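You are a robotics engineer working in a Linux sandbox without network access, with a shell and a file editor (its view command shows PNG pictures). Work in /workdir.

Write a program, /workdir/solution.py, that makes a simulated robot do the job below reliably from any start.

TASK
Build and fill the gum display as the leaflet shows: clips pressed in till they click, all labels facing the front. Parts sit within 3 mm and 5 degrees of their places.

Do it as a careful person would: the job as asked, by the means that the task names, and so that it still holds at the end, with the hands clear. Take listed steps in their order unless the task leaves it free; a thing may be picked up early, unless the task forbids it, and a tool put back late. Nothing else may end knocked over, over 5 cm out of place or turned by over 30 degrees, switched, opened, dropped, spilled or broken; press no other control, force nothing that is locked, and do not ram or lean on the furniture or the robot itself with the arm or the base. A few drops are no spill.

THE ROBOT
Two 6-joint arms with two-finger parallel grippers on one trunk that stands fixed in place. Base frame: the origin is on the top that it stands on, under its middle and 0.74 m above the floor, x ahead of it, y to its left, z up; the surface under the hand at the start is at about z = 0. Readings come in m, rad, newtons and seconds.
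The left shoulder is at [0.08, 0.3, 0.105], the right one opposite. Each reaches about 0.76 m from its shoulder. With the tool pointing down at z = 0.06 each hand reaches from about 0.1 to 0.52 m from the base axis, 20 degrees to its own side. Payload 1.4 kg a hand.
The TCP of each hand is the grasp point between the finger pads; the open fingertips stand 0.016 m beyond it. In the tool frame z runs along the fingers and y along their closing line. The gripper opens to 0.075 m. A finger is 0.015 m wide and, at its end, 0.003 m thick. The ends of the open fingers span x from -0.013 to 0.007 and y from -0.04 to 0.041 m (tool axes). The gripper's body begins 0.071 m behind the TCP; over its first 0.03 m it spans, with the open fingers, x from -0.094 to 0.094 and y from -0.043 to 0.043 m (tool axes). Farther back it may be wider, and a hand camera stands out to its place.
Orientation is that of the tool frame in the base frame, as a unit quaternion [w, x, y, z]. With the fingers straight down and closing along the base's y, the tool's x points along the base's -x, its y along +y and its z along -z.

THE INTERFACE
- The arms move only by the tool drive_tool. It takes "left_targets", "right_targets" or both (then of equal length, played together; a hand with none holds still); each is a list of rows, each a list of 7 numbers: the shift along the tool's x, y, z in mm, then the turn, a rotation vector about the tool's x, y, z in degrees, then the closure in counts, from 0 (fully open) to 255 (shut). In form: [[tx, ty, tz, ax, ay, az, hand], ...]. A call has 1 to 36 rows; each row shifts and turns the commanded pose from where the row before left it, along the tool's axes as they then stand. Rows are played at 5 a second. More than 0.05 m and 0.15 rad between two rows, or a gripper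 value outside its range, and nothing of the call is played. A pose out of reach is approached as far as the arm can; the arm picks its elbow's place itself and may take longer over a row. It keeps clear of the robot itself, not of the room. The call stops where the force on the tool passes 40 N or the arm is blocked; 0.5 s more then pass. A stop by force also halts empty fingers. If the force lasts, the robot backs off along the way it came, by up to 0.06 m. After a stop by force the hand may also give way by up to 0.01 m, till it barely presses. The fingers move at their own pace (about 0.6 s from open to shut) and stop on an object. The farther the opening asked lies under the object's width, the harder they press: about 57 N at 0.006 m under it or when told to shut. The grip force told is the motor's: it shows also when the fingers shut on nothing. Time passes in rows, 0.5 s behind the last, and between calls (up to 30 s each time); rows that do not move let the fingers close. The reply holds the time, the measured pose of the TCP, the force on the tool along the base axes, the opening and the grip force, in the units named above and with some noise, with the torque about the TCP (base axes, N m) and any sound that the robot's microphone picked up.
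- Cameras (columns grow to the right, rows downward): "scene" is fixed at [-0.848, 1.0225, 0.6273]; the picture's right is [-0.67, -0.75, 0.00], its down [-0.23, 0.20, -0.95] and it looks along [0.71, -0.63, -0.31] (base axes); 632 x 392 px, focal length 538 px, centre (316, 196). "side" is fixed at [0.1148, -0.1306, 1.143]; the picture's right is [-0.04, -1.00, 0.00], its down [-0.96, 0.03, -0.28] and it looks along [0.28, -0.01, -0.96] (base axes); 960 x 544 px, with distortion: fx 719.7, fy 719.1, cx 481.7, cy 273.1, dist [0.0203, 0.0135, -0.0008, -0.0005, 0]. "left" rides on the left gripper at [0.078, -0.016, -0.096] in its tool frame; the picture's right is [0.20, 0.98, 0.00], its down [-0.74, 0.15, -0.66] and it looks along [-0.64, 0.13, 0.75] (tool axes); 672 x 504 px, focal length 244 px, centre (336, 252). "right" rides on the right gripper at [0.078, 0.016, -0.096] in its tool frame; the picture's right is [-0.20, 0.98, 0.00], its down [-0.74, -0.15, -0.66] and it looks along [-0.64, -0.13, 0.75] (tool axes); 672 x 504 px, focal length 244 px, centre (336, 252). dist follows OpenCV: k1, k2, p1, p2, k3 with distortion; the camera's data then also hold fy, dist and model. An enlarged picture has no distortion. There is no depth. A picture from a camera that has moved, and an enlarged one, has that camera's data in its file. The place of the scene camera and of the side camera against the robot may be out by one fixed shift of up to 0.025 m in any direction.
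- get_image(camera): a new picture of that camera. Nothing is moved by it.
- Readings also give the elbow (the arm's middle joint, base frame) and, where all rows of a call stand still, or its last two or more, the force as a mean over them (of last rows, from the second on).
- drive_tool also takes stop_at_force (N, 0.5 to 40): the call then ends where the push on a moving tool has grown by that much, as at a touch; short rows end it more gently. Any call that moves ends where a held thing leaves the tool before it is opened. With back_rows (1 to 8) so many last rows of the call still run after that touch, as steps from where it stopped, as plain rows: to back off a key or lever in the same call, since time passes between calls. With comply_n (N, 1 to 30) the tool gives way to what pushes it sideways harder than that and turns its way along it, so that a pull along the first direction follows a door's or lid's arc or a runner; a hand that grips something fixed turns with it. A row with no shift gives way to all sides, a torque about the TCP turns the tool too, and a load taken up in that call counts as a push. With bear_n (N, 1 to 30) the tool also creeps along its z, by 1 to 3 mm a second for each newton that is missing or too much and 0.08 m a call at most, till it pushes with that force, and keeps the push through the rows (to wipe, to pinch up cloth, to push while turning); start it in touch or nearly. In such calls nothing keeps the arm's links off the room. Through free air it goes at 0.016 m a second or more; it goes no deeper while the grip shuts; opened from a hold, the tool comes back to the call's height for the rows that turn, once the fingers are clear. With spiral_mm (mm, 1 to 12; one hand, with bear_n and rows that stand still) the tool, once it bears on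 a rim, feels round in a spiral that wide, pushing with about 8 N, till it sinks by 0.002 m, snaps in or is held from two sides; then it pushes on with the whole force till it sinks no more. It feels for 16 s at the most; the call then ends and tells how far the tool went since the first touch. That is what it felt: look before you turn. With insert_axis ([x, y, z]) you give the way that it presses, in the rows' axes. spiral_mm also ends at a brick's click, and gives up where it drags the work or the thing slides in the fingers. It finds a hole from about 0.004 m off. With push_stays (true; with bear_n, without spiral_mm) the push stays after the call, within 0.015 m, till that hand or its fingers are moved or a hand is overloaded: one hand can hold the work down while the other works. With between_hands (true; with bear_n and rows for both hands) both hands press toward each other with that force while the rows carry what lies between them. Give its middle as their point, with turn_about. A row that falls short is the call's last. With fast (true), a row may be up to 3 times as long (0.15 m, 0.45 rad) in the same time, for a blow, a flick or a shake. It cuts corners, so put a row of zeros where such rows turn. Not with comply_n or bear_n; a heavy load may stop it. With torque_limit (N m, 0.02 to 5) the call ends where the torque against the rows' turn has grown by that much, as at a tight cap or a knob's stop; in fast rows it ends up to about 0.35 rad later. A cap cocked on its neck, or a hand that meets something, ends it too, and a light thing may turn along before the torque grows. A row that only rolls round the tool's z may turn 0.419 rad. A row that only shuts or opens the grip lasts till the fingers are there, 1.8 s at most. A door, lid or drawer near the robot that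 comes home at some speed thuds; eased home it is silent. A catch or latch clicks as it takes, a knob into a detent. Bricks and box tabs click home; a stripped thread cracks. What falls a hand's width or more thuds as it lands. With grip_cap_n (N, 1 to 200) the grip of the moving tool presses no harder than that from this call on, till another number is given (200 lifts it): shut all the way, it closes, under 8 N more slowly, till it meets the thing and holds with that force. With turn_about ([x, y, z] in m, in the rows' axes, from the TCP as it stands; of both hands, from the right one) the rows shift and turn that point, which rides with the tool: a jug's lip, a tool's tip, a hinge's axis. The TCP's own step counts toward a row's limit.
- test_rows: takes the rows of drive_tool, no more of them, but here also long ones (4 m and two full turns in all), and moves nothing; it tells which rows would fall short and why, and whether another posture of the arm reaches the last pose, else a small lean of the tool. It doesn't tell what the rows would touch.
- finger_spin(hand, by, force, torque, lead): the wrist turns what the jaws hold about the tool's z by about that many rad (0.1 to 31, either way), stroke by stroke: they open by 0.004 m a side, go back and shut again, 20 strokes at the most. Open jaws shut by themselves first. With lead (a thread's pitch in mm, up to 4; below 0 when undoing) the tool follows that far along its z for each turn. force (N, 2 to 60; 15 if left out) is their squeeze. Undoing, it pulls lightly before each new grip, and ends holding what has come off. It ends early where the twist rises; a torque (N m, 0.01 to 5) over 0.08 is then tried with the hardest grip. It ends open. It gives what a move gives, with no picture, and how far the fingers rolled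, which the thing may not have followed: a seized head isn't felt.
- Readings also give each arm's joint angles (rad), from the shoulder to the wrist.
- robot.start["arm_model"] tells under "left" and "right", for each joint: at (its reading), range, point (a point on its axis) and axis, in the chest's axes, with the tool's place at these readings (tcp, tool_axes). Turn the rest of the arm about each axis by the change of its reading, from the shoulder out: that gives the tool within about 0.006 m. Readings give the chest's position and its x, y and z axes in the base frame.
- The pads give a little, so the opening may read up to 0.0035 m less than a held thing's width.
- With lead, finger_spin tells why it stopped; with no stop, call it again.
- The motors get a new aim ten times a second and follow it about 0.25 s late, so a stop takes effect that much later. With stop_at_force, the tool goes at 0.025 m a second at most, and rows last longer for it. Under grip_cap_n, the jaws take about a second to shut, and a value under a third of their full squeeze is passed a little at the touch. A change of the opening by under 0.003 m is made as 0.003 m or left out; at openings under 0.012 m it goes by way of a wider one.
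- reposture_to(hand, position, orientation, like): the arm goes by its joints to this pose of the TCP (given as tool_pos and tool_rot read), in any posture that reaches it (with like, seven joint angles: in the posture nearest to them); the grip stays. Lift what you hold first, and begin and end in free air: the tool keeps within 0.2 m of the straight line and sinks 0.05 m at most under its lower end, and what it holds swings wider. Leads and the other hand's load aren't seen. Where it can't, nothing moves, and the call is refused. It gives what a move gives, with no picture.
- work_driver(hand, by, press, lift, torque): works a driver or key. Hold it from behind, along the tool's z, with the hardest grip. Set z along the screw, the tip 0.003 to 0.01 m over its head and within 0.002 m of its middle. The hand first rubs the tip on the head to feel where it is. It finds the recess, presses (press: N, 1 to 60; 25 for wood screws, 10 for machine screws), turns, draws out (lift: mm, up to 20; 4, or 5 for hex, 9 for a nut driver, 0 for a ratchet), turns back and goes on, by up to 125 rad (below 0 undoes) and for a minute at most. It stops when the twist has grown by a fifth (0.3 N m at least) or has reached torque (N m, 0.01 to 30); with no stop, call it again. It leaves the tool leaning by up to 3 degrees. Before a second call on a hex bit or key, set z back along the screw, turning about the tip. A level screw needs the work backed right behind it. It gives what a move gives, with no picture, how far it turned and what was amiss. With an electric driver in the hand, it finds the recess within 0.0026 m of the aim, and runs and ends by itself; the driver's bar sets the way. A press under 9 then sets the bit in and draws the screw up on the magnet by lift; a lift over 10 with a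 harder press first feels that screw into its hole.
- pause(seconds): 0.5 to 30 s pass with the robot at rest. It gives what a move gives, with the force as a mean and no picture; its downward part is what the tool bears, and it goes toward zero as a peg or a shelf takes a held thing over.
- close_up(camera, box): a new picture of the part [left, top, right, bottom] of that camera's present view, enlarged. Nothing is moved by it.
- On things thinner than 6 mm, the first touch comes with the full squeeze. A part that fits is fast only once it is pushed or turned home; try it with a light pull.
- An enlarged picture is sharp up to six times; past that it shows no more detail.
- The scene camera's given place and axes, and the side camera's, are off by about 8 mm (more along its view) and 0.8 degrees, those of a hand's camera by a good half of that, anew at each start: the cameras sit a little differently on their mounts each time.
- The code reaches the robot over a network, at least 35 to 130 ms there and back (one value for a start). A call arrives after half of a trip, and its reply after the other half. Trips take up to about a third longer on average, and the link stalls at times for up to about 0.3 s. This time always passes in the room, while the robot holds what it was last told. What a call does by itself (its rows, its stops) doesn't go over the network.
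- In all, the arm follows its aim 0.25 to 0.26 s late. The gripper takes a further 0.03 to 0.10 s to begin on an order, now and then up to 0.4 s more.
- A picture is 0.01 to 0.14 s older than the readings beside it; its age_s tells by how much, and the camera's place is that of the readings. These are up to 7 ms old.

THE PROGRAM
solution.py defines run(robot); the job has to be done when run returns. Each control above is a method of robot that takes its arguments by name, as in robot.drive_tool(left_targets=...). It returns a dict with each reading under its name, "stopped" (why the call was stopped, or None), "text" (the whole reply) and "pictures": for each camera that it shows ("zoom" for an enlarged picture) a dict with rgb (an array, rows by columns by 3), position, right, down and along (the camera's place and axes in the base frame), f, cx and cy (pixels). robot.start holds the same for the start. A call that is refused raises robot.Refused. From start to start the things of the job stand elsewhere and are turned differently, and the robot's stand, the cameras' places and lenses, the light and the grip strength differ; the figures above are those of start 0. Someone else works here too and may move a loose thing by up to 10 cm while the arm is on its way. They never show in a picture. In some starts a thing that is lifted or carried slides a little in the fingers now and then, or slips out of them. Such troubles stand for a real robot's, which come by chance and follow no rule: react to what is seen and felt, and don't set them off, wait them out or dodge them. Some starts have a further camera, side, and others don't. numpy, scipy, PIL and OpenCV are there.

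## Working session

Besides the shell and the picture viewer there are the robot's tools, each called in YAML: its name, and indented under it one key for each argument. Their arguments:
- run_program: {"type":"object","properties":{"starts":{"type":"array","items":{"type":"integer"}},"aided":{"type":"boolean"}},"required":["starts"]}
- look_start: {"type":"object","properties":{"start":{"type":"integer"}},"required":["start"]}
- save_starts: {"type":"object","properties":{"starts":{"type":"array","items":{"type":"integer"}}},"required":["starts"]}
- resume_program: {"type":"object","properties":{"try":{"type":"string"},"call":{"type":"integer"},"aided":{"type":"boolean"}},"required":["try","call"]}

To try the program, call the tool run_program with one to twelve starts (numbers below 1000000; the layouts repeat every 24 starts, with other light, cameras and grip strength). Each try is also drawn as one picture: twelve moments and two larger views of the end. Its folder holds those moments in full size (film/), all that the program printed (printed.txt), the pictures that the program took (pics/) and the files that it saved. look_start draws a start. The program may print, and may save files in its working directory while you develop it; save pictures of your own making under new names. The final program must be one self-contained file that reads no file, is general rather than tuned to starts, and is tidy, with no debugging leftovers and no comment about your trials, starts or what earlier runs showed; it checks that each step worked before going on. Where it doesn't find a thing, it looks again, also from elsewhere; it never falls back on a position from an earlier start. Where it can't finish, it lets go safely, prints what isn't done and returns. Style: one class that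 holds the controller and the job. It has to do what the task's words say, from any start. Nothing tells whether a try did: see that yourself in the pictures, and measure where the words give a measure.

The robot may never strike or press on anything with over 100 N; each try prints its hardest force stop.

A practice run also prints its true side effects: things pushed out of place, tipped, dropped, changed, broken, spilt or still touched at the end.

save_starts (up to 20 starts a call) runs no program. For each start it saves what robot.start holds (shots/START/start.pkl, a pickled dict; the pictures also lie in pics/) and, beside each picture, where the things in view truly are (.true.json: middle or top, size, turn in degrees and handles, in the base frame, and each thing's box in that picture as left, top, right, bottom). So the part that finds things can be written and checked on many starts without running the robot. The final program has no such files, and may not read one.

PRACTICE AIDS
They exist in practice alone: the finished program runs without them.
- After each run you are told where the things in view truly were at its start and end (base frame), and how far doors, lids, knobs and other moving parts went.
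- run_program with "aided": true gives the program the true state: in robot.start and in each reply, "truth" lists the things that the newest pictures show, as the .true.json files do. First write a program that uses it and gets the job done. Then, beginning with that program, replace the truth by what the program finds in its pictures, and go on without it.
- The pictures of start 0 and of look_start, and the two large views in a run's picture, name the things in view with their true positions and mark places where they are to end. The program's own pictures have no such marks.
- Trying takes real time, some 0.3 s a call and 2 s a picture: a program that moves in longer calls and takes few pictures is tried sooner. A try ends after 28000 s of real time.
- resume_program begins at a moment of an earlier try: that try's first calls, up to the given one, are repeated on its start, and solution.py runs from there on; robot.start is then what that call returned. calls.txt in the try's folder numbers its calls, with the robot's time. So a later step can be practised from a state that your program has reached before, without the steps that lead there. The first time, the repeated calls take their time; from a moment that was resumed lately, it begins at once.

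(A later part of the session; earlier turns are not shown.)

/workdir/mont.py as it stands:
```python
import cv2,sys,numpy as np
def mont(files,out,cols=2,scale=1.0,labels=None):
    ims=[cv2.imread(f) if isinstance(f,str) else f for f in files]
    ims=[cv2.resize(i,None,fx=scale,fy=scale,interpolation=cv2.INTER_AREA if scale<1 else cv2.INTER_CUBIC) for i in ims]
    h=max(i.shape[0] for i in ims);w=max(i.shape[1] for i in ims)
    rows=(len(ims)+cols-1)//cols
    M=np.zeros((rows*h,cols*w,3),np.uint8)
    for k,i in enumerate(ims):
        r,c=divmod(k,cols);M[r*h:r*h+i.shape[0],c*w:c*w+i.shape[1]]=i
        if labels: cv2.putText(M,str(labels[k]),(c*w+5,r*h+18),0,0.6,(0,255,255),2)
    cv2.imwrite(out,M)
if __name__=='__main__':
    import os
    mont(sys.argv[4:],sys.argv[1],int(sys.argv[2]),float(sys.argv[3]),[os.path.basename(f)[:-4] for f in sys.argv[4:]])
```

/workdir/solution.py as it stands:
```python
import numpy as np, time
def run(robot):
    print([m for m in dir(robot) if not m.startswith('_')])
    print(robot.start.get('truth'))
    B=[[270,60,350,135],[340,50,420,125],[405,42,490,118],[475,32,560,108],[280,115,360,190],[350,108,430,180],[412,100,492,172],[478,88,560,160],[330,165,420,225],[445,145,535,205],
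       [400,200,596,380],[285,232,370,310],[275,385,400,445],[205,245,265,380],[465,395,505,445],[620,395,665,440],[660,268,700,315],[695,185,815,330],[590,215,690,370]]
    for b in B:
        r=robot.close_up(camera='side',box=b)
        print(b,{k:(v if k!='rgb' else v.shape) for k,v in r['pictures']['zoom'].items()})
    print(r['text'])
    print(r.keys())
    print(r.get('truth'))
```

View /workdir/v/a.png

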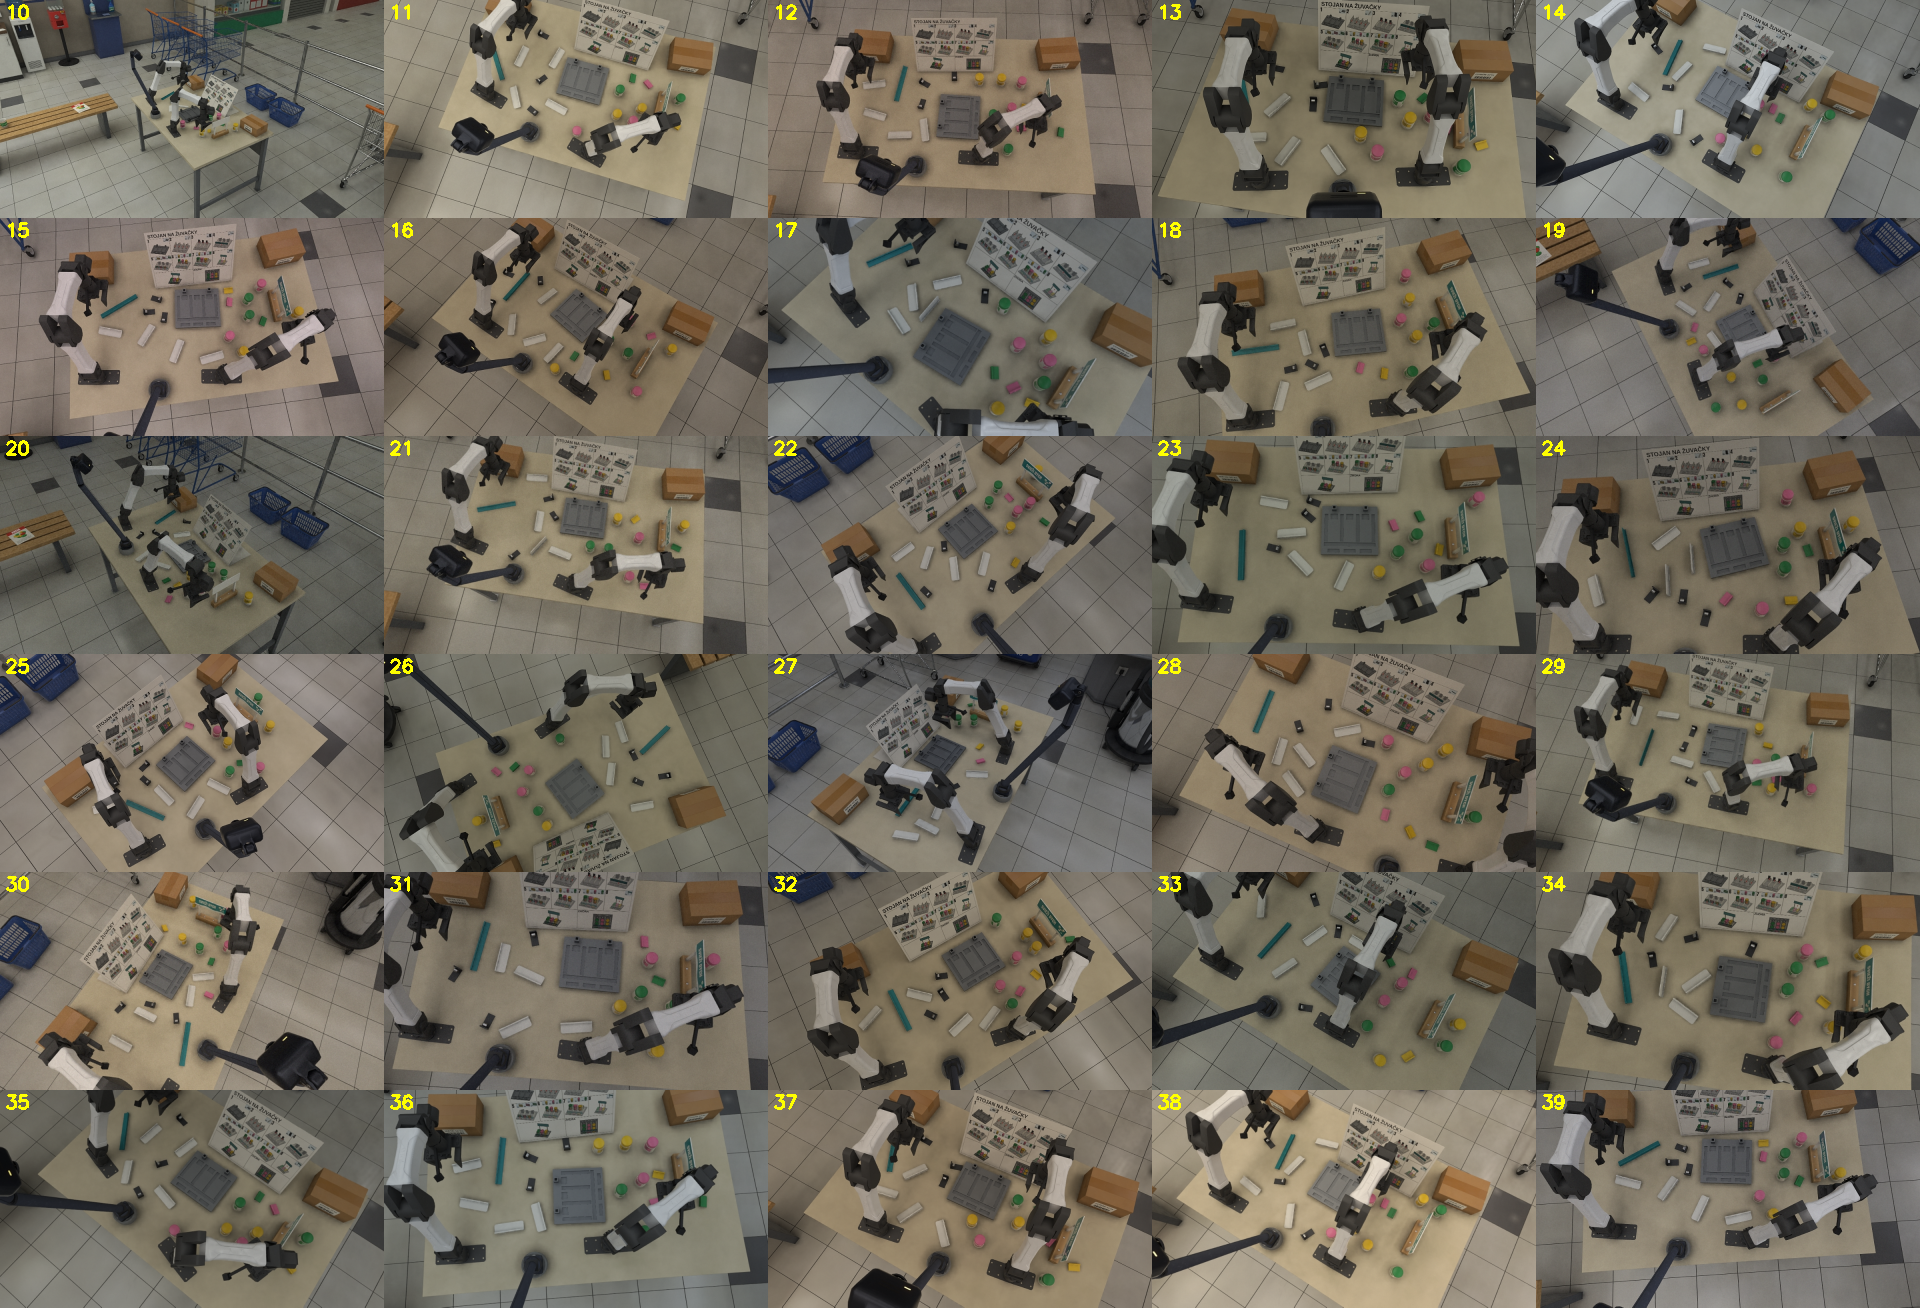

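```bash
cd /workdir; mkdir -p src; cat > src/kin.py <<'E'
import numpy as np, cv2, time, pickle
from scipy.spatial.transform import Rotation
SIDE={'left':1.0,'right':-1.0}
TCP=np.array([0.044,0,0.1663])
FORE=np.hypot(0.245,0.06); BEND=np.arctan2(0.06,0.245)
def rot(v): return cv2.Rodrigues(np.asarray(v,float))[0]
def rotvec(R): return Rotation.from_matrix(R).as_rotvec()
def rx(a): return rot([a,0,0])
def ry(a): return rot([0,a,0])
def rz(a): return rot([0,0,a])
def pose(R=None,p=None):
    T=np.eye(4)
    if R is not None: T[:3,:3]=R
    if p is not None: T[:3,3]=p
    return T
def inv(T): return pose(T[:3,:3].T,-T[:3,:3].T@T[:3,3])
DOWN=np.diag([-1.,1,-1])
def fk(h,a):
    T=pose(rz(a[0]),[0.06,0.3*SIDE[h],0.105])@pose(ry(a[1]),[0.02,0,0])@pose(ry(a[2]-np.pi/2),[0,0,0.264])@pose(ry(a[3]-np.pi/2),[0.245,0,0.06])@pose(rx(-a[4])@DOWN@rz(a[5]),[0,0,-0.074])
    return T@pose(p=TCP)
def ik(h,T):
    W=T[:3,3]-T[:3,:3]@TCP-[0.06,0.3*SIDE[h],0.105]
    a1=np.arctan2(W[1],W[0]);R=rz(-a1)@T[:3,:3];z=R[:,2]
    a5=-np.arcsin(z[1]);ph=np.arctan2(-z[0],-z[2])
    M=(ry(ph)@rx(-a5)@DOWN).T@R;a6=np.arctan2(M[1,0],M[0,0])
    r=np.hypot(W[0],W[1])-0.02+0.074*np.sin(ph);hh=W[2]+0.074*np.cos(ph)
    c=(r*r+hh*hh-0.264**2-FORE**2)/(2*0.264*FORE)
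    if abs(c)>1: return None
    e=np.arccos(c);a2=np.arctan2(r,hh)-np.arctan2(FORE*np.sin(e),0.264+FORE*c);a3=e+BEND
    a=np.array([a1,a2,a3,ph+np.pi-a2-a3,a5,a6])
    if (a<[-2.5,-1.5,0.3,-1.52,-1.52,-2.04]).any() or (a>[2.5,2.0,3.0,1.52,1.52,2.04]).any(): return None
    return a
def joints(h,r):
    q=r[h+'_joint angles'];s=-SIDE[h]
    return np.array([s*q[0],q[1],q[3],q[4],s*(q[5]-np.pi/2),s*q[6]])
def read(h,r):
    w,x,y,z=r[h+'_tool_rot']
    return pose(Rotation.from_quat([x,y,z,w]).as_matrix(),r[h+'_tool_pos'])
def tool(p,yaw=0,tilt=0,lean=0,roll=0):
    d=np.radians
    return pose(rz(d(yaw))@ry(-d(tilt))@rx(d(lean))@DOWN@rz(d(roll)),p)
def diff(A,B):
    return np.r_[(A[:3,3]-B[:3,3])*1000,np.degrees(rotvec(A[:3,:3]@B[:3,:3].T))].round(2)
def rowof(A,B,g):
    D=inv(A)@B
    return [*(D[:3,3]*1000).tolist(),*np.degrees(rotvec(D[:3,:3])).tolist(),g]
np.set_printoptions(precision=3,suppress=True,linewidth=200)
E
cat > src/e1.py <<'E'
def run(robot):
    r=robot.start;h='right';cmd=read(h,r);log=[]
    print('fk',diff(fk(h,joints(h,r)),cmd),ik(h,cmd)-joints(h,r))
    def drive(rows,**k):
        t=time.time();r=robot.drive_tool(**{h+'_targets':rows},**k)
        print(len(rows),'rows t',r['time_s'],'real %.2f'%(time.time()-t),r['stopped'],'err',diff(read(h,r),cmd),'dq',np.degrees(joints(h,r)-ik(h,cmd)).round(2),'F',r[h+'_contact_force'],list(r['pictures']))
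        return r
    def go(T,g=0):
        nonlocal cmd
        a=ik(h,cmd);b=ik(h,T)
        for n in range(1,72):
            P=[fk(h,a+(b-a)*k/n) for k in range(n+1)]
            rows=[rowof(P[k],P[k+1],g) for k in range(n)]
            if all(np.linalg.norm(w[:3])<45 and np.linalg.norm(w[3:6])<8 for w in rows):break
        cmd=T
        for k in range(0,n,36): r=drive(rows[k:k+36])
        return r
    for k in range(3): r=drive([[0,0,0,0,0,0,0]])
    print(r['text'])
    T0=cmd
    for k in range(3):
        go(pose(p=[0,0,0.03])@T0);go(T0)
    go(tool([0.2,-0.48,0.25],-50,25))
    go(tool([0.3,-0.25,0.25],10,25))
    go(tool([0.42,-0.18,0.12],18,10))
    T0=cmd
    for ax in range(3):
        for s in [1,2,3,4,5,6,5,4,3,2,1,0,-1,-2,-3,-4,0]:
            d=np.zeros(3);d[ax]=s/1000
            r=go(pose(p=d)@T0);print('   ',ax,s,diff(read(h,r),T0))
    rng=np.random.default_rng(0);n=0
    while n<36:
        T=tool([rng.uniform(.36,.46),rng.uniform(-.21,-.1),rng.uniform(.08,.2)],18,rng.uniform(-10,45),rng.uniform(-30,30),rng.uniform(-100,100))
        if ik(h,T) is None: continue
        n+=1
        r=go(T,[0,0,100,200,255][n%5])
        t=time.time();p=robot.get_image(camera=h);print('img',time.time()-t,p['text'] if n<2 else '')
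        log.append((T,{k:v for k,v in r.items() if k!='pictures'},{k:v for k,v in p['pictures'][h].items() if k!='rgb'}))
    t=time.time();p=robot.close_up(camera=h,box=[168,50,504,302]);print('zoom',time.time()-t,p['text'],{k:v for k,v in p['pictures']['zoom'].items() if k!='rgb'})
    pickle.dump(log,open('log.pkl','wb'))
E
cat src/kin.py src/e1.py > solution.py
```

```text
(no output)
```

run_program:
  starts: [0]
  aided: true

```text
start 0: the program ran to its end; ended at 163 s after 136 calls; force stops 0; side effects: none; picture: runs/005_start0/film.png
truly, at the start (base frame, m): display base middle [0.434, -0.169, 0.019], turned -76.0 degrees; mint gum pot middle [0.428, -0.362, 0.038], turned -100.0 degrees; mint gum pot middle [0.33, -0.359, 0.038], turned 28.0 degrees; strawberry gum pot middle [0.18, -0.268, 0.038], turned -176.0 degrees; strawberry gum pot middle [0.64, -0.39, 0.038], turned 76.0 degrees; lemon gum pot middle [0.516, -0.637, 0.038], turned -28.0 degrees; lemon gum pot middle [0.493, -0.428, 0.038], turned -91.0 degrees; header sign middle [0.428, -0.541, 0.089], turned -173.0 degrees; lane divider middle [0.381, -0.003, 0.02], turned -83.0 degrees; lane divider middle [0.293, 0.087, 0.02], turned -83.0 degrees; lane divider middle [0.254, 0.359, 0.005], turned 113.0 degrees; lane divider middle [0.471, 0.106, 0.005], turned -139.0 degrees; front rail middle [0.409, 0.254, 0.013], turned 18.0 degrees; pusher middle [0.153, -0.065, 0.012], turned -103.0 degrees; mint price ticket middle [0.419, -0.467, 0.004], turned -167.0 degrees; pusher middle [0.232, 0.023, 0.012], turned 86.0 degrees
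truly, at the end (base frame, m): display base middle [0.434, -0.169, 0.019], turned -76.0 degrees; mint gum pot middle [0.428, -0.362, 0.038], turned -100.0 degrees; mint gum pot middle [0.33, -0.359, 0.038], turned 28.0 degrees; strawberry gum pot middle [0.18, -0.268, 0.038], turned -176.0 degrees; strawberry gum pot middle [0.64, -0.39, 0.038], turned 76.0 degrees; lemon gum pot middle [0.516, -0.637, 0.038], turned -28.0 degrees; lemon gum pot middle [0.493, -0.428, 0.038], turned -91.0 degrees; header sign middle [0.428, -0.541, 0.089], turned -173.0 degrees; lane divider middle [0.381, -0.003, 0.02], turned -83.0 degrees; lane divider middle [0.293, 0.087, 0.02], turned -83.0 degrees; lane divider middle [0.254, 0.359, 0.005], turned 113.0 degrees; lane divider middle [0.471, 0.106, 0.005], turned -139.0 degrees; front rail middle [0.409, 0.254, 0.013], turned 18.0 degrees; pusher middle [0.153, -0.065, 0.012], turned -103.0 degrees; mint price ticket middle [0.419, -0.467, 0.004], turned -167.0 degrees; pusher middle [0.232, 0.023, 0.012], turned 86.0 degrees
 err [-1.93 -1.78 -0.32  0.13  0.5  -0.29] dq [-0.18 -0.24  0.09  0.7  -0.18  0.4 ] F [-3.5, -3.2, -1.7] []
img 0.555933952331543 
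15 rows t 127.8 real 2.50 None err [-0.21 -0.66  0.65 -0.42 -0.51 -0.02] dq [ 0.05 -0.34  0.11 -0.1   0.39 -0.3 ] F [-5.9, 0.8, -3.3] []
img 0.7799432277679443 
15 rows t 131.5 real 2.05 None err [ 2.13 -1.09  3.15  0.2  -0.42 -0.57] dq [-0.28  0.02 -0.51  0.07  0.02  0.23] F [0.2, -0.4, 1.3] []
img 0.519157886505127 
11 rows t 134.6 real 1.74 None err [ 0.34 -1.03  2.03  0.36 -0.16 -0.03] dq [-0.19 -0.39  0.03 -0.02 -0.26 -0.2 ] F [2.0, 1.0, 2.9] []
img 0.77010178565979 
7 rows t 136.7 real 1.22 None err [ 1.36  2.82  0.07  0.35 -0.17  0.37] dq [ 0.18  0.22 -0.27 -0.19 -0.24 -0.06] F [3.0, 2.4, 2.0] []
img 0.7038302421569824 
10 rows t 139.3 real 1.61 None err [ 0.18 -2.09  0.45  0.01  0.31 -0.66] dq [-0.34  0.17 -0.41  0.68 -0.07  0.35] F [-2.7, -2.2, -1.7] []
img 0.6292507648468018 
11 rows t 142.3 real 1.84 None err [-0.25 -0.05 -3.11 -0.25  0.34 -0.52] dq [ 0.22  0.09  0.44 -0.47  0.62  0.57] F [-0.4, 0.1, -3.6] []
img 0.6624679565429688 
4 rows t 143.8 real 0.95 None err [ 2.94  0.46  1.64  0.29 -0.16  0.32] dq [-0.3   0.33 -0.49 -0.13 -0.41 -0.54] F [2.9, 0.8, 0.9] []
img 0.6614015102386475 
16 rows t 147.7 real 2.16 None err [-0.97 -0.68  0.79 -0.51 -0.26  0.4 ] dq [ 0.07 -0.36  0.15 -0.01  0.34 -0.45] F [-6.3, -0.8, -4.9] []
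img 0.539034366607666 
6 rows t 149.6 real 1.08 None err [ 0.53 -1.56  1.13 -0.19  0.3   0.11] dq [-0.4   0.27 -0.64  0.77 -0.19 -0.36] F [3.8, 0.6, 2.1] []
img 0.6142706871032715 
11 rows t 152.5 real 1.47 None err [ 0.21 -2.33  1.69 -0.45 -0.35 -0.64] dq [-0.11 -0.41  0.12  0.18  0.72  0.27] F [-3.4, -1.3, -4.2] []
img 0.6659300327301025 
9 rows t 155.0 real 1.31 None err [ 0.19 -1.21 -0.53  0.15  0.67 -0.41] dq [-0.36  0.28 -0.47  0.58 -0.34  0.38] F [1.7, -1.3, 2.4] []
img 0.677116870880127 
9 rows t 157.6 real 1.28 None err [-0.   -0.93  1.84  0.2  -0.32 -0.19] dq [-0.08 -0.48  0.33 -0.22  0.09  0.09] F [-5.7, -1.3, -2.4] []
img 0.5387544631958008 
22 rows t 162.7 real 2.74 None err [ 0.16 -0.21  0.43 -0.35  0.16  0.37] dq [-0.08  0.33 -0.67  0.79  0.06 -0.57] F [-0.2, 0.2, -2.0] []
img 0.7313313484191895 
zoom 0.5185577869415283 2.00 times; it has an f, cx and cy of its own {'position': array([ 0.39 , -0.089,  0.21 ]), 'right': array([0.932, 0.001, 0.363]), 'down': array([-0.088, -0.97 ,  0.228]), 'along': array([ 0.352, -0.244, -0.904]), 'f': 488.5, 'cx': 336.0, 'cy': 404.0, 'age_s': 0.038}
```

```bash
cd /workdir; cut -c1-220 runs/$(ls runs | tail -1)/printed.txt | grep -v '^1 rows' | awk 'NR<110'
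```

```text
fk [-0.03  0.23 -0.28  0.12  0.14  0.  ] [-0.001 -0.002  0.001 -0.002 -0.    -0.001]
time_s: 2.4
left_tool_pos: [0.396, 0.2963, 0.1166]
left_tool_rot: [-0.01, 0.001, 1.0, -0.003]
left_contact_force: [-0.9, -0.1, 0.5]
left_mean force: [0.02, -0.3, 0.04]
left_wrist_torque: [0.01, -0.02, 0.0]
left_opening: 0.075
left_grip_force: 0.1
left_joint angles: [0.007, 0.44, 0.0, 1.321, 1.398, 1.566, 0.007]
left_elbow: [0.193, 0.2989, 0.3441]
right_tool_pos: [0.2185, -0.5106, 0.1213]
right_tool_rot: [-0.004, -0.001, 1.0, -0.003]
right_contact_force: [0.8, 0.0, -0.3]
right_mean force: [0.32, 0.24, 0.05]
right_wrist_torque: [0.02, -0.02, 0.01]
right_opening: 0.075
right_grip_force: 0.2
right_joint angles: [-0.799, 0.079, 0.0, 1.761, 1.306, 1.581, -0.801]
right_elbow: [0.0881, -0.3292, 0.3679]
right joints allow a turn about the tool's z of: [2.967, -1.222]
chest position: [-0.0, 0.0001, 0.105]
chest axes: [[1.0, 0.0, 0.0], [0.0, 1.0, 0.0], [0.0, 0.0, 1.0]]
8 rows t 9.4 real 1.17 None err [ 0.4  -0.5  -1.8   0.28  0.29  0.22] dq [-0.03  0.28  0.22 -0.13 -0.04 -0.18] F [1.1, 0.9, -3.2] []
8 rows t 11.6 real 1.22 None err [ 0.2  -1.8   0.3   0.36  0.11 -0.52] dq [-0.73  0.02 -0.1   0.05 -0.44 -0.05] F [-2.8, -0.2, -4.7] []
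5 rows t 13.2 real 1.05 None err [-2.3  -3.    1.1  -0.18  0.1  -0.34] dq [-0.31 -0.51  0.62  0.12  0.11  0.1 ] F [-2.8, -2.0, -0.4] []
    0 1 [-0.2  -2.5   1.8  -0.03 -0.11 -0.33]
    0 2 [ 1.4  -1.8   1.4  -0.01 -0.22 -0.33]
    0 3 [ 2.4  -1.4   1.3  -0.01 -0.22 -0.33]
    0 4 [ 3.6  -1.3   1.1   0.01 -0.34 -0.33]
    0 5 [ 4.   -0.8   0.7  -0.02 -0.22 -0.22]
    0 6 [ 6.5  -1.2   0.7   0.01 -0.34 -0.33]
    0 5 [ 5.9  -0.3   1.2  -0.1  -0.47 -0.23]
    0 4 [ 5.5  -0.8   0.2  -0.04 -0.11 -0.22]
    0 3 [ 4.1  -1.1  -1.   -0.2   0.21 -0.22]
    0 2 [ 3.4  -1.5  -1.4  -0.22  0.32 -0.22]
    0 1 [ 2.1  -1.5  -2.   -0.23  0.32 -0.11]
    0 0 [ 0.8  -1.8  -1.6  -0.23  0.32 -0.11]
    0 -1 [ 0.   -1.3  -1.1  -0.23  0.32 -0.11]
    0 -2 [-0.9  -1.7  -0.8  -0.23  0.32 -0.11]
    0 -3 [-2.3  -1.7  -0.7  -0.22  0.21  0.  ]
    0 -4 [-3.2  -0.9  -0.6  -0.09  0.11  0.01]
    0 0 [-0.5  -0.9   2.1  -0.02 -0.34  0.01]
    1 1 [-0.5  -0.2   0.9  -0.06 -0.11  0.01]
    1 2 [ 0.4   1.1   0.9  -0.04 -0.23  0.01]
    1 3 [-0.2   2.3   0.8  -0.04 -0.23  0.01]
    1 4 [ 0.1   2.8   0.9  -0.04 -0.23  0.01]
    1 5 [ 0.5   3.8   1.3  -0.02 -0.34  0.01]
    1 6 [ 0.4   5.4   1.2   0.08 -0.32  0.13]
    1 5 [ 0.6   4.9   1.2   0.09 -0.32  0.02]
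    1 4 [ 0.7   4.7   1.4   0.1  -0.32 -0.1 ]
    1 3 [ 0.9   3.5   1.2   0.1  -0.32 -0.1 ]
    1 2 [ 0.8   3.7   1.1   0.1  -0.32 -0.1 ]
    1 1 [ 0.9   2.    0.6  -0.04 -0.23  0.01]
    1 0 [ 1.2   1.    0.7  -0.03 -0.23 -0.11]
    1 -1 [ 0.9  -0.4  -0.4  -0.09  0.11  0.01]
    1 -2 [ 1.   -1.8  -0.3  -0.08  0.11 -0.1 ]
    1 -3 [ 1.   -1.8  -0.4  -0.2   0.09 -0.11]
    1 -4 [ 0.9  -3.4  -0.8  -0.2   0.09 -0.11]
    1 0 [ 0.2  -1.5  -1.1  -0.34  0.19 -0.01]
    2 1 [ 0.2  -1.7  -0.9  -0.34  0.19 -0.01]
    2 2 [ 0.9  -1.8   0.9  -0.06  0.   -0.1 ]
    2 3 [ 1.1  -1.1   2.5  -0.07 -0.    0.01]
    2 4 [ 0.7  -1.6   2.8  -0.08  0.11 -0.1 ]
    2 5 [ 0.5  -1.7   4.2  -0.09  0.11  0.01]
    2 6 [ 0.7  -1.4   4.9  -0.09  0.11  0.01]
    2 5 [ 0.7  -1.5   4.9  -0.07 -0.    0.01]
    2 4 [ 0.8  -1.5   4.9  -0.07 -0.    0.01]
    2 3 [ 1.   -1.4   4.5  -0.07 -0.    0.01]
    2 2 [ 0.9  -1.3   3.2  -0.07 -0.    0.01]
    2 1 [ 1.   -1.5   1.9  -0.07 -0.    0.01]
    2 0 [ 0.5  -1.2   0.9  -0.19 -0.02  0.  ]
    2 -1 [ 0.9  -1.5   0.   -0.09  0.11  0.01]
    2 -2 [ 1.   -1.2  -0.7  -0.07 -0.    0.01]
    2 -3 [ 0.4  -1.3  -2.3  -0.21  0.09  0.  ]
    2 -4 [ 0.4  -1.4  -3.4  -0.21  0.09  0.  ]
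    2 0 [ 0.1  -1.6  -1.7  -0.22  0.21  0.  ]
12 rows t 57.2 real 1.56 None err [ 0.    0.02  1.88 -0.25 -0.3   0.35] dq [ 0.13 -0.19 -0.24  0.15  0.35 -0.16] F [-1.7, 0.5, -0.5] []
img 1.061892032623291 taken
26 rows t 63.1 real 3.13 None err [ 0.64 -0.94 -1.13 -0.03  0.61 -0.4 ] dq [-0.1   0.47 -0.55  0.58 -0.04  0.28] F [1.8, -0.2, 2.6] []
img 0.93902587890625 
19 rows t 67.6 real 2.40 None err [-1.27  1.9   1.5   0.41 -0.09  0.51] dq [ 0.28 -0.23  0.13  0.04 -0.38 -0.34] F [-8.4, -2.1, -2.2] []
img 0.6209919452667236 
6 rows t 69.5 real 1.02 None err [ 1.26 -0.1  -0.67 -0.18  0.45 -0.06] dq [-0.01  0.61 -0.71  0.63  0.19 -0.06] F [4.6, 1.6, 3.0] []
img 0.8186612129211426 
9 rows t 72.0 real 1.39 None err [ 0.56 -0.08  3.49  0.69  0.01 -0.66] dq [-0.27 -0.22 -0.49  0.46 -0.41  0.53] F [-0.2, -1.0, 0.4] []
img 0.6396501064300537 
9 rows t 74.5 real 1.55 None err [ 0.27  0.43 -0.79 -0.07  0.66  0.39] dq [-0.13  0.46 -0.57  0.68 -0.42 -0.34] F [6.1, 2.0, 1.6] []
img 0.6695911884307861 
17 rows t 78.6 real 2.40 None err [ 1.3  -1.79  0.75 -0.12 -0.52 -0.27] dq [-0.2  -0.31  0.33 -0.44  0.33  0.09] F [-4.3, -2.6, -3.5] []
img 0.6067914962768555 
7 rows t 80.7 real 1.25 None err [ 0.49 -0.23  0.46 -0.02  0.54  0.05] dq [-0.22  0.28 -0.54  0.69 -0.42 -0.13] F [4.3, 1.5, 1.6] []
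img 0.7614884376525879 
16 rows t 84.7 real 2.39 None err [-0.26 -0.84  1.21  0.05 -0.23  0.25] dq [-0.14 -0.33  0.22 -0.08 -0.15 -0.34] F [-4.2, -0.9, -2.4] []
img 0.6732127666473389 
8 rows t 86.9 real 1.33 None err [ 0.35 -1.63  1.09 -0.19 -0.24 -0.05] dq [-0.13 -0.29  0.06  0.01  0.23 -0.09] F [-4.7, -2.0, -1.6] []
img 0.8162765502929688 
3 rows t 88.3 real 0.70 None err [0.16 1.   0.41 0.14 0.33 0.44] dq [-0.01  0.43 -0.68  0.56 -0.36 -0.36] F [4.7, 2.3, 2.3] []
img 0.5432713031768799 
6 rows t 90.2 real 1.06 None err [-1.29  0.8   2.37  0.23 -0.12 -0.34] dq [ 0.12 -0.38  0.02  0.2  -0.01  0.47] F [-9.3, -0.6, -6.0] []
img 0.6139190196990967 
5 rows t 91.8 real 0.95 None err [ 0.43 -0.29  0.26  0.19  0.62  0.22] dq [-0.43  0.16 -0.42  0.43 -0.76 -0.33] F [2.1, 2.4, 2.8] []
img 0.6949234008789062 
9 rows t 94.4 real 1.44 None err [-0.54 -0.17  3.24 -0.26 -0.48  0.12] dq [ 0.11 -0.56 -0.15  0.5   0.17 -0.33] F [2.9, 0.7, 0.5] []
img 0.7221517562866211 
19 rows t 99.0 real 2.54 None err [ 1.52 -0.99 -2.69  0.29  0.34 -0.31] dq [-0.53  0.23  0.15 -0.39 -0.55  0.05] F [2.1, 1.8, 1.0] []
img 0.6825532913208008 
18 rows t 103.4 real 2.42 None err [-0.49  0.91  1.96 -0.12 -0.24  0.29] dq [ 0.17 -0.25 -0.21  0.25  0.19 -0.17] F [-7.2, -4.1, -3.4] []
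img 0.7563261985778809 
```

```bash
cd /workdir; ls runs/005_start0/pics | head -20 | tr '\n' ' '; python3 -c "
from mont import *
import glob
F=sorted(glob.glob('runs/005_start0/pics/*right.png'))
mont(F[1:6]+glob.glob('runs/005_start0/pics/*zoom.png'),'v/a.png',3)"
```

```text
000_left.json 000_left.png 000_right.json 000_right.png 000_scene.json 000_scene.png 000_side.json 000_side.png 075_right.json 075_right.png 078_right.json 078_right.png 080_right.json 080_right.png 083_right.json 083_right.png 085_right.json 085_right.png 087_right.json 087_right.png 
```

View /workdir/v/a.png

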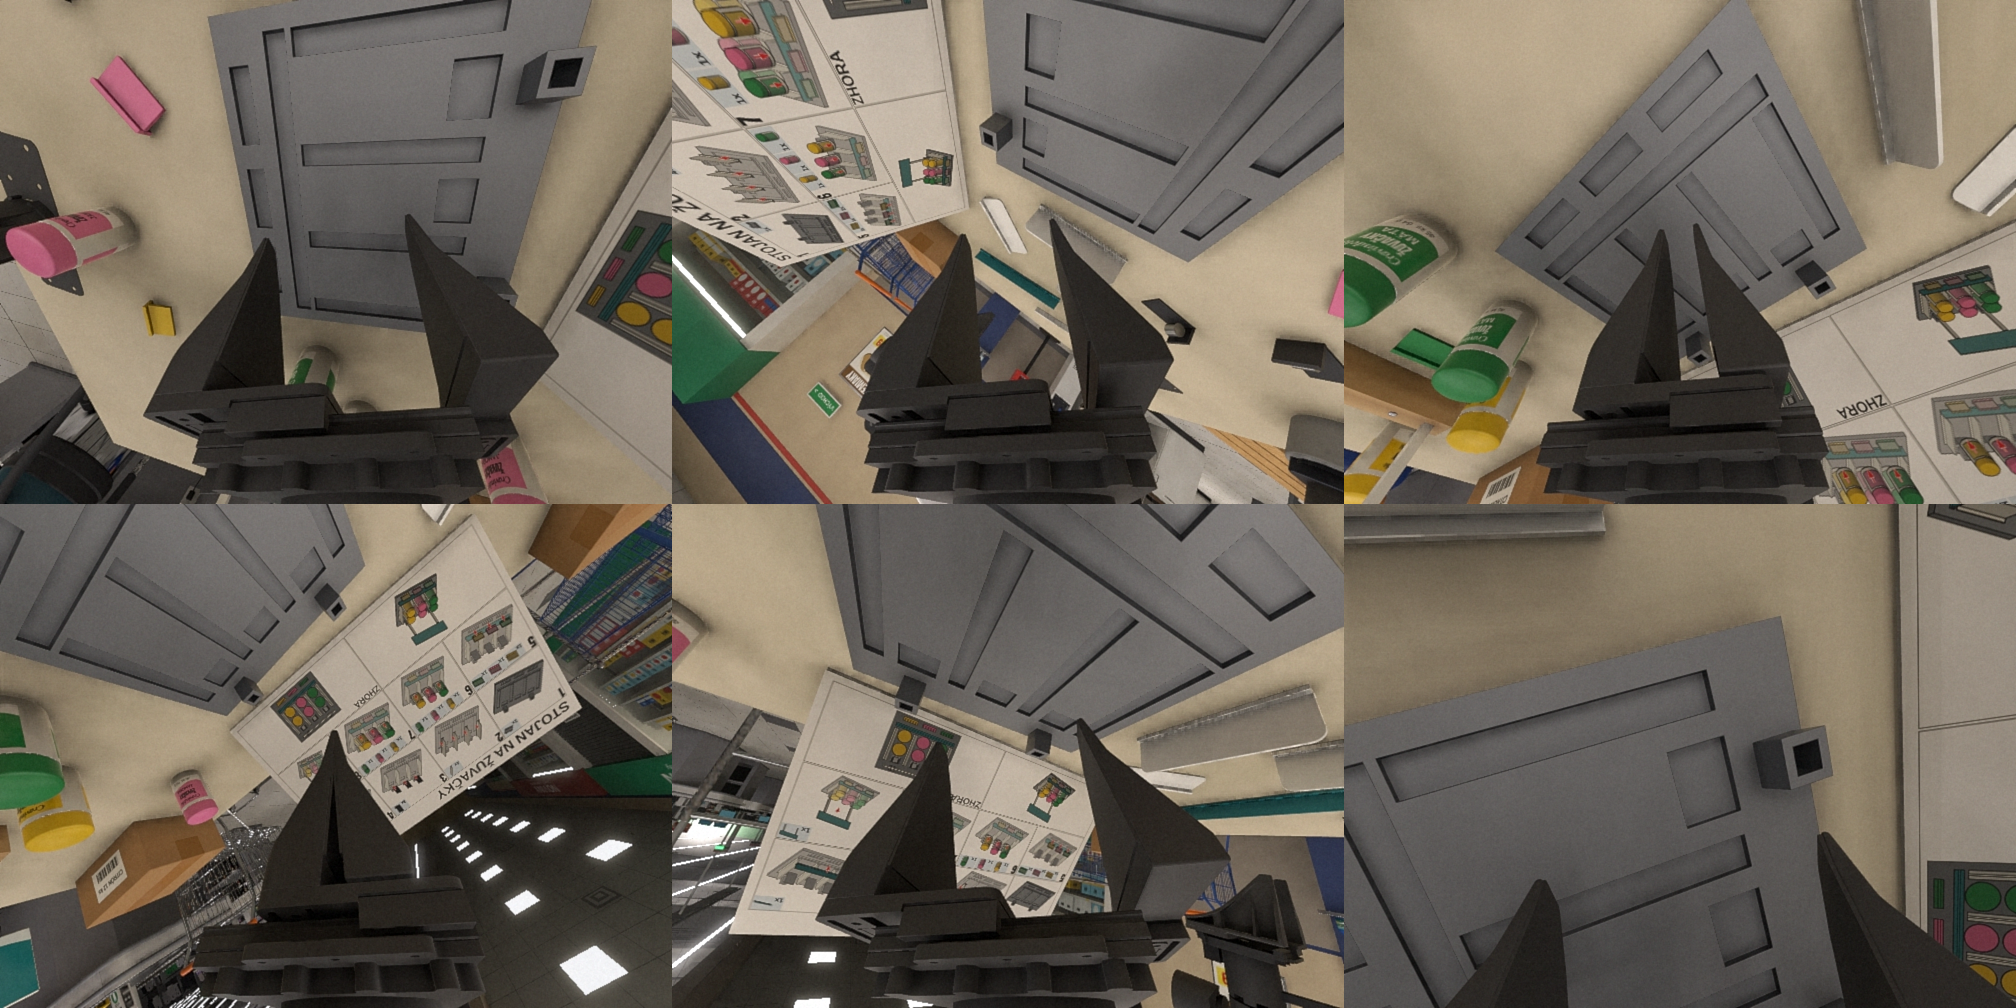

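```bash
cd /workdir; cat > rect.py <<'E'
import cv2,numpy as np
from mont import *
def rect(f,c,S=4):
    im=cv2.imread(f)
    W=np.float32([[-118,106],[118,106],[118,-106],[-118,-106]])
    D=np.float32([[(x+125)*S,(115-y)*S] for x,y in W])
    o=cv2.warpPerspective(im,cv2.getPerspectiveTransform(np.float32(c),D),(250*S,230*S),flags=cv2.INTER_CUBIC)
    o=cv2.convertScaleAbs(o,alpha=1.4)
    for x in range(-120,121,10):
        cv2.line(o,((x+125)*S,0),((x+125)*S,10),(0,0,255));
        if x%20==0: cv2.putText(o,str(x),((x+125)*S-12,22),0,0.4,(0,0,255))
    for y in range(-110,111,10):
        cv2.line(o,(0,(115-y)*S),(10,(115-y)*S),(0,0,255));cv2.putText(o,str(y),(10,(115-y)*S+4),0,0.4,(0,0,255))
    return o
a=rect('runs/004_start0/pics/011_zoom.png',[[211,142],[622,29],[744,387],[314,513]])
b=rect('runs/004_start0/pics/010_zoom.png',[[774-660+150,712-544],[1196-510,646-544],[1217-510,953-544],[810-510,1018-544]])
mont([a,b],'v/a.png',2)
E
python3 rect.py
```

```text
(no output)
```

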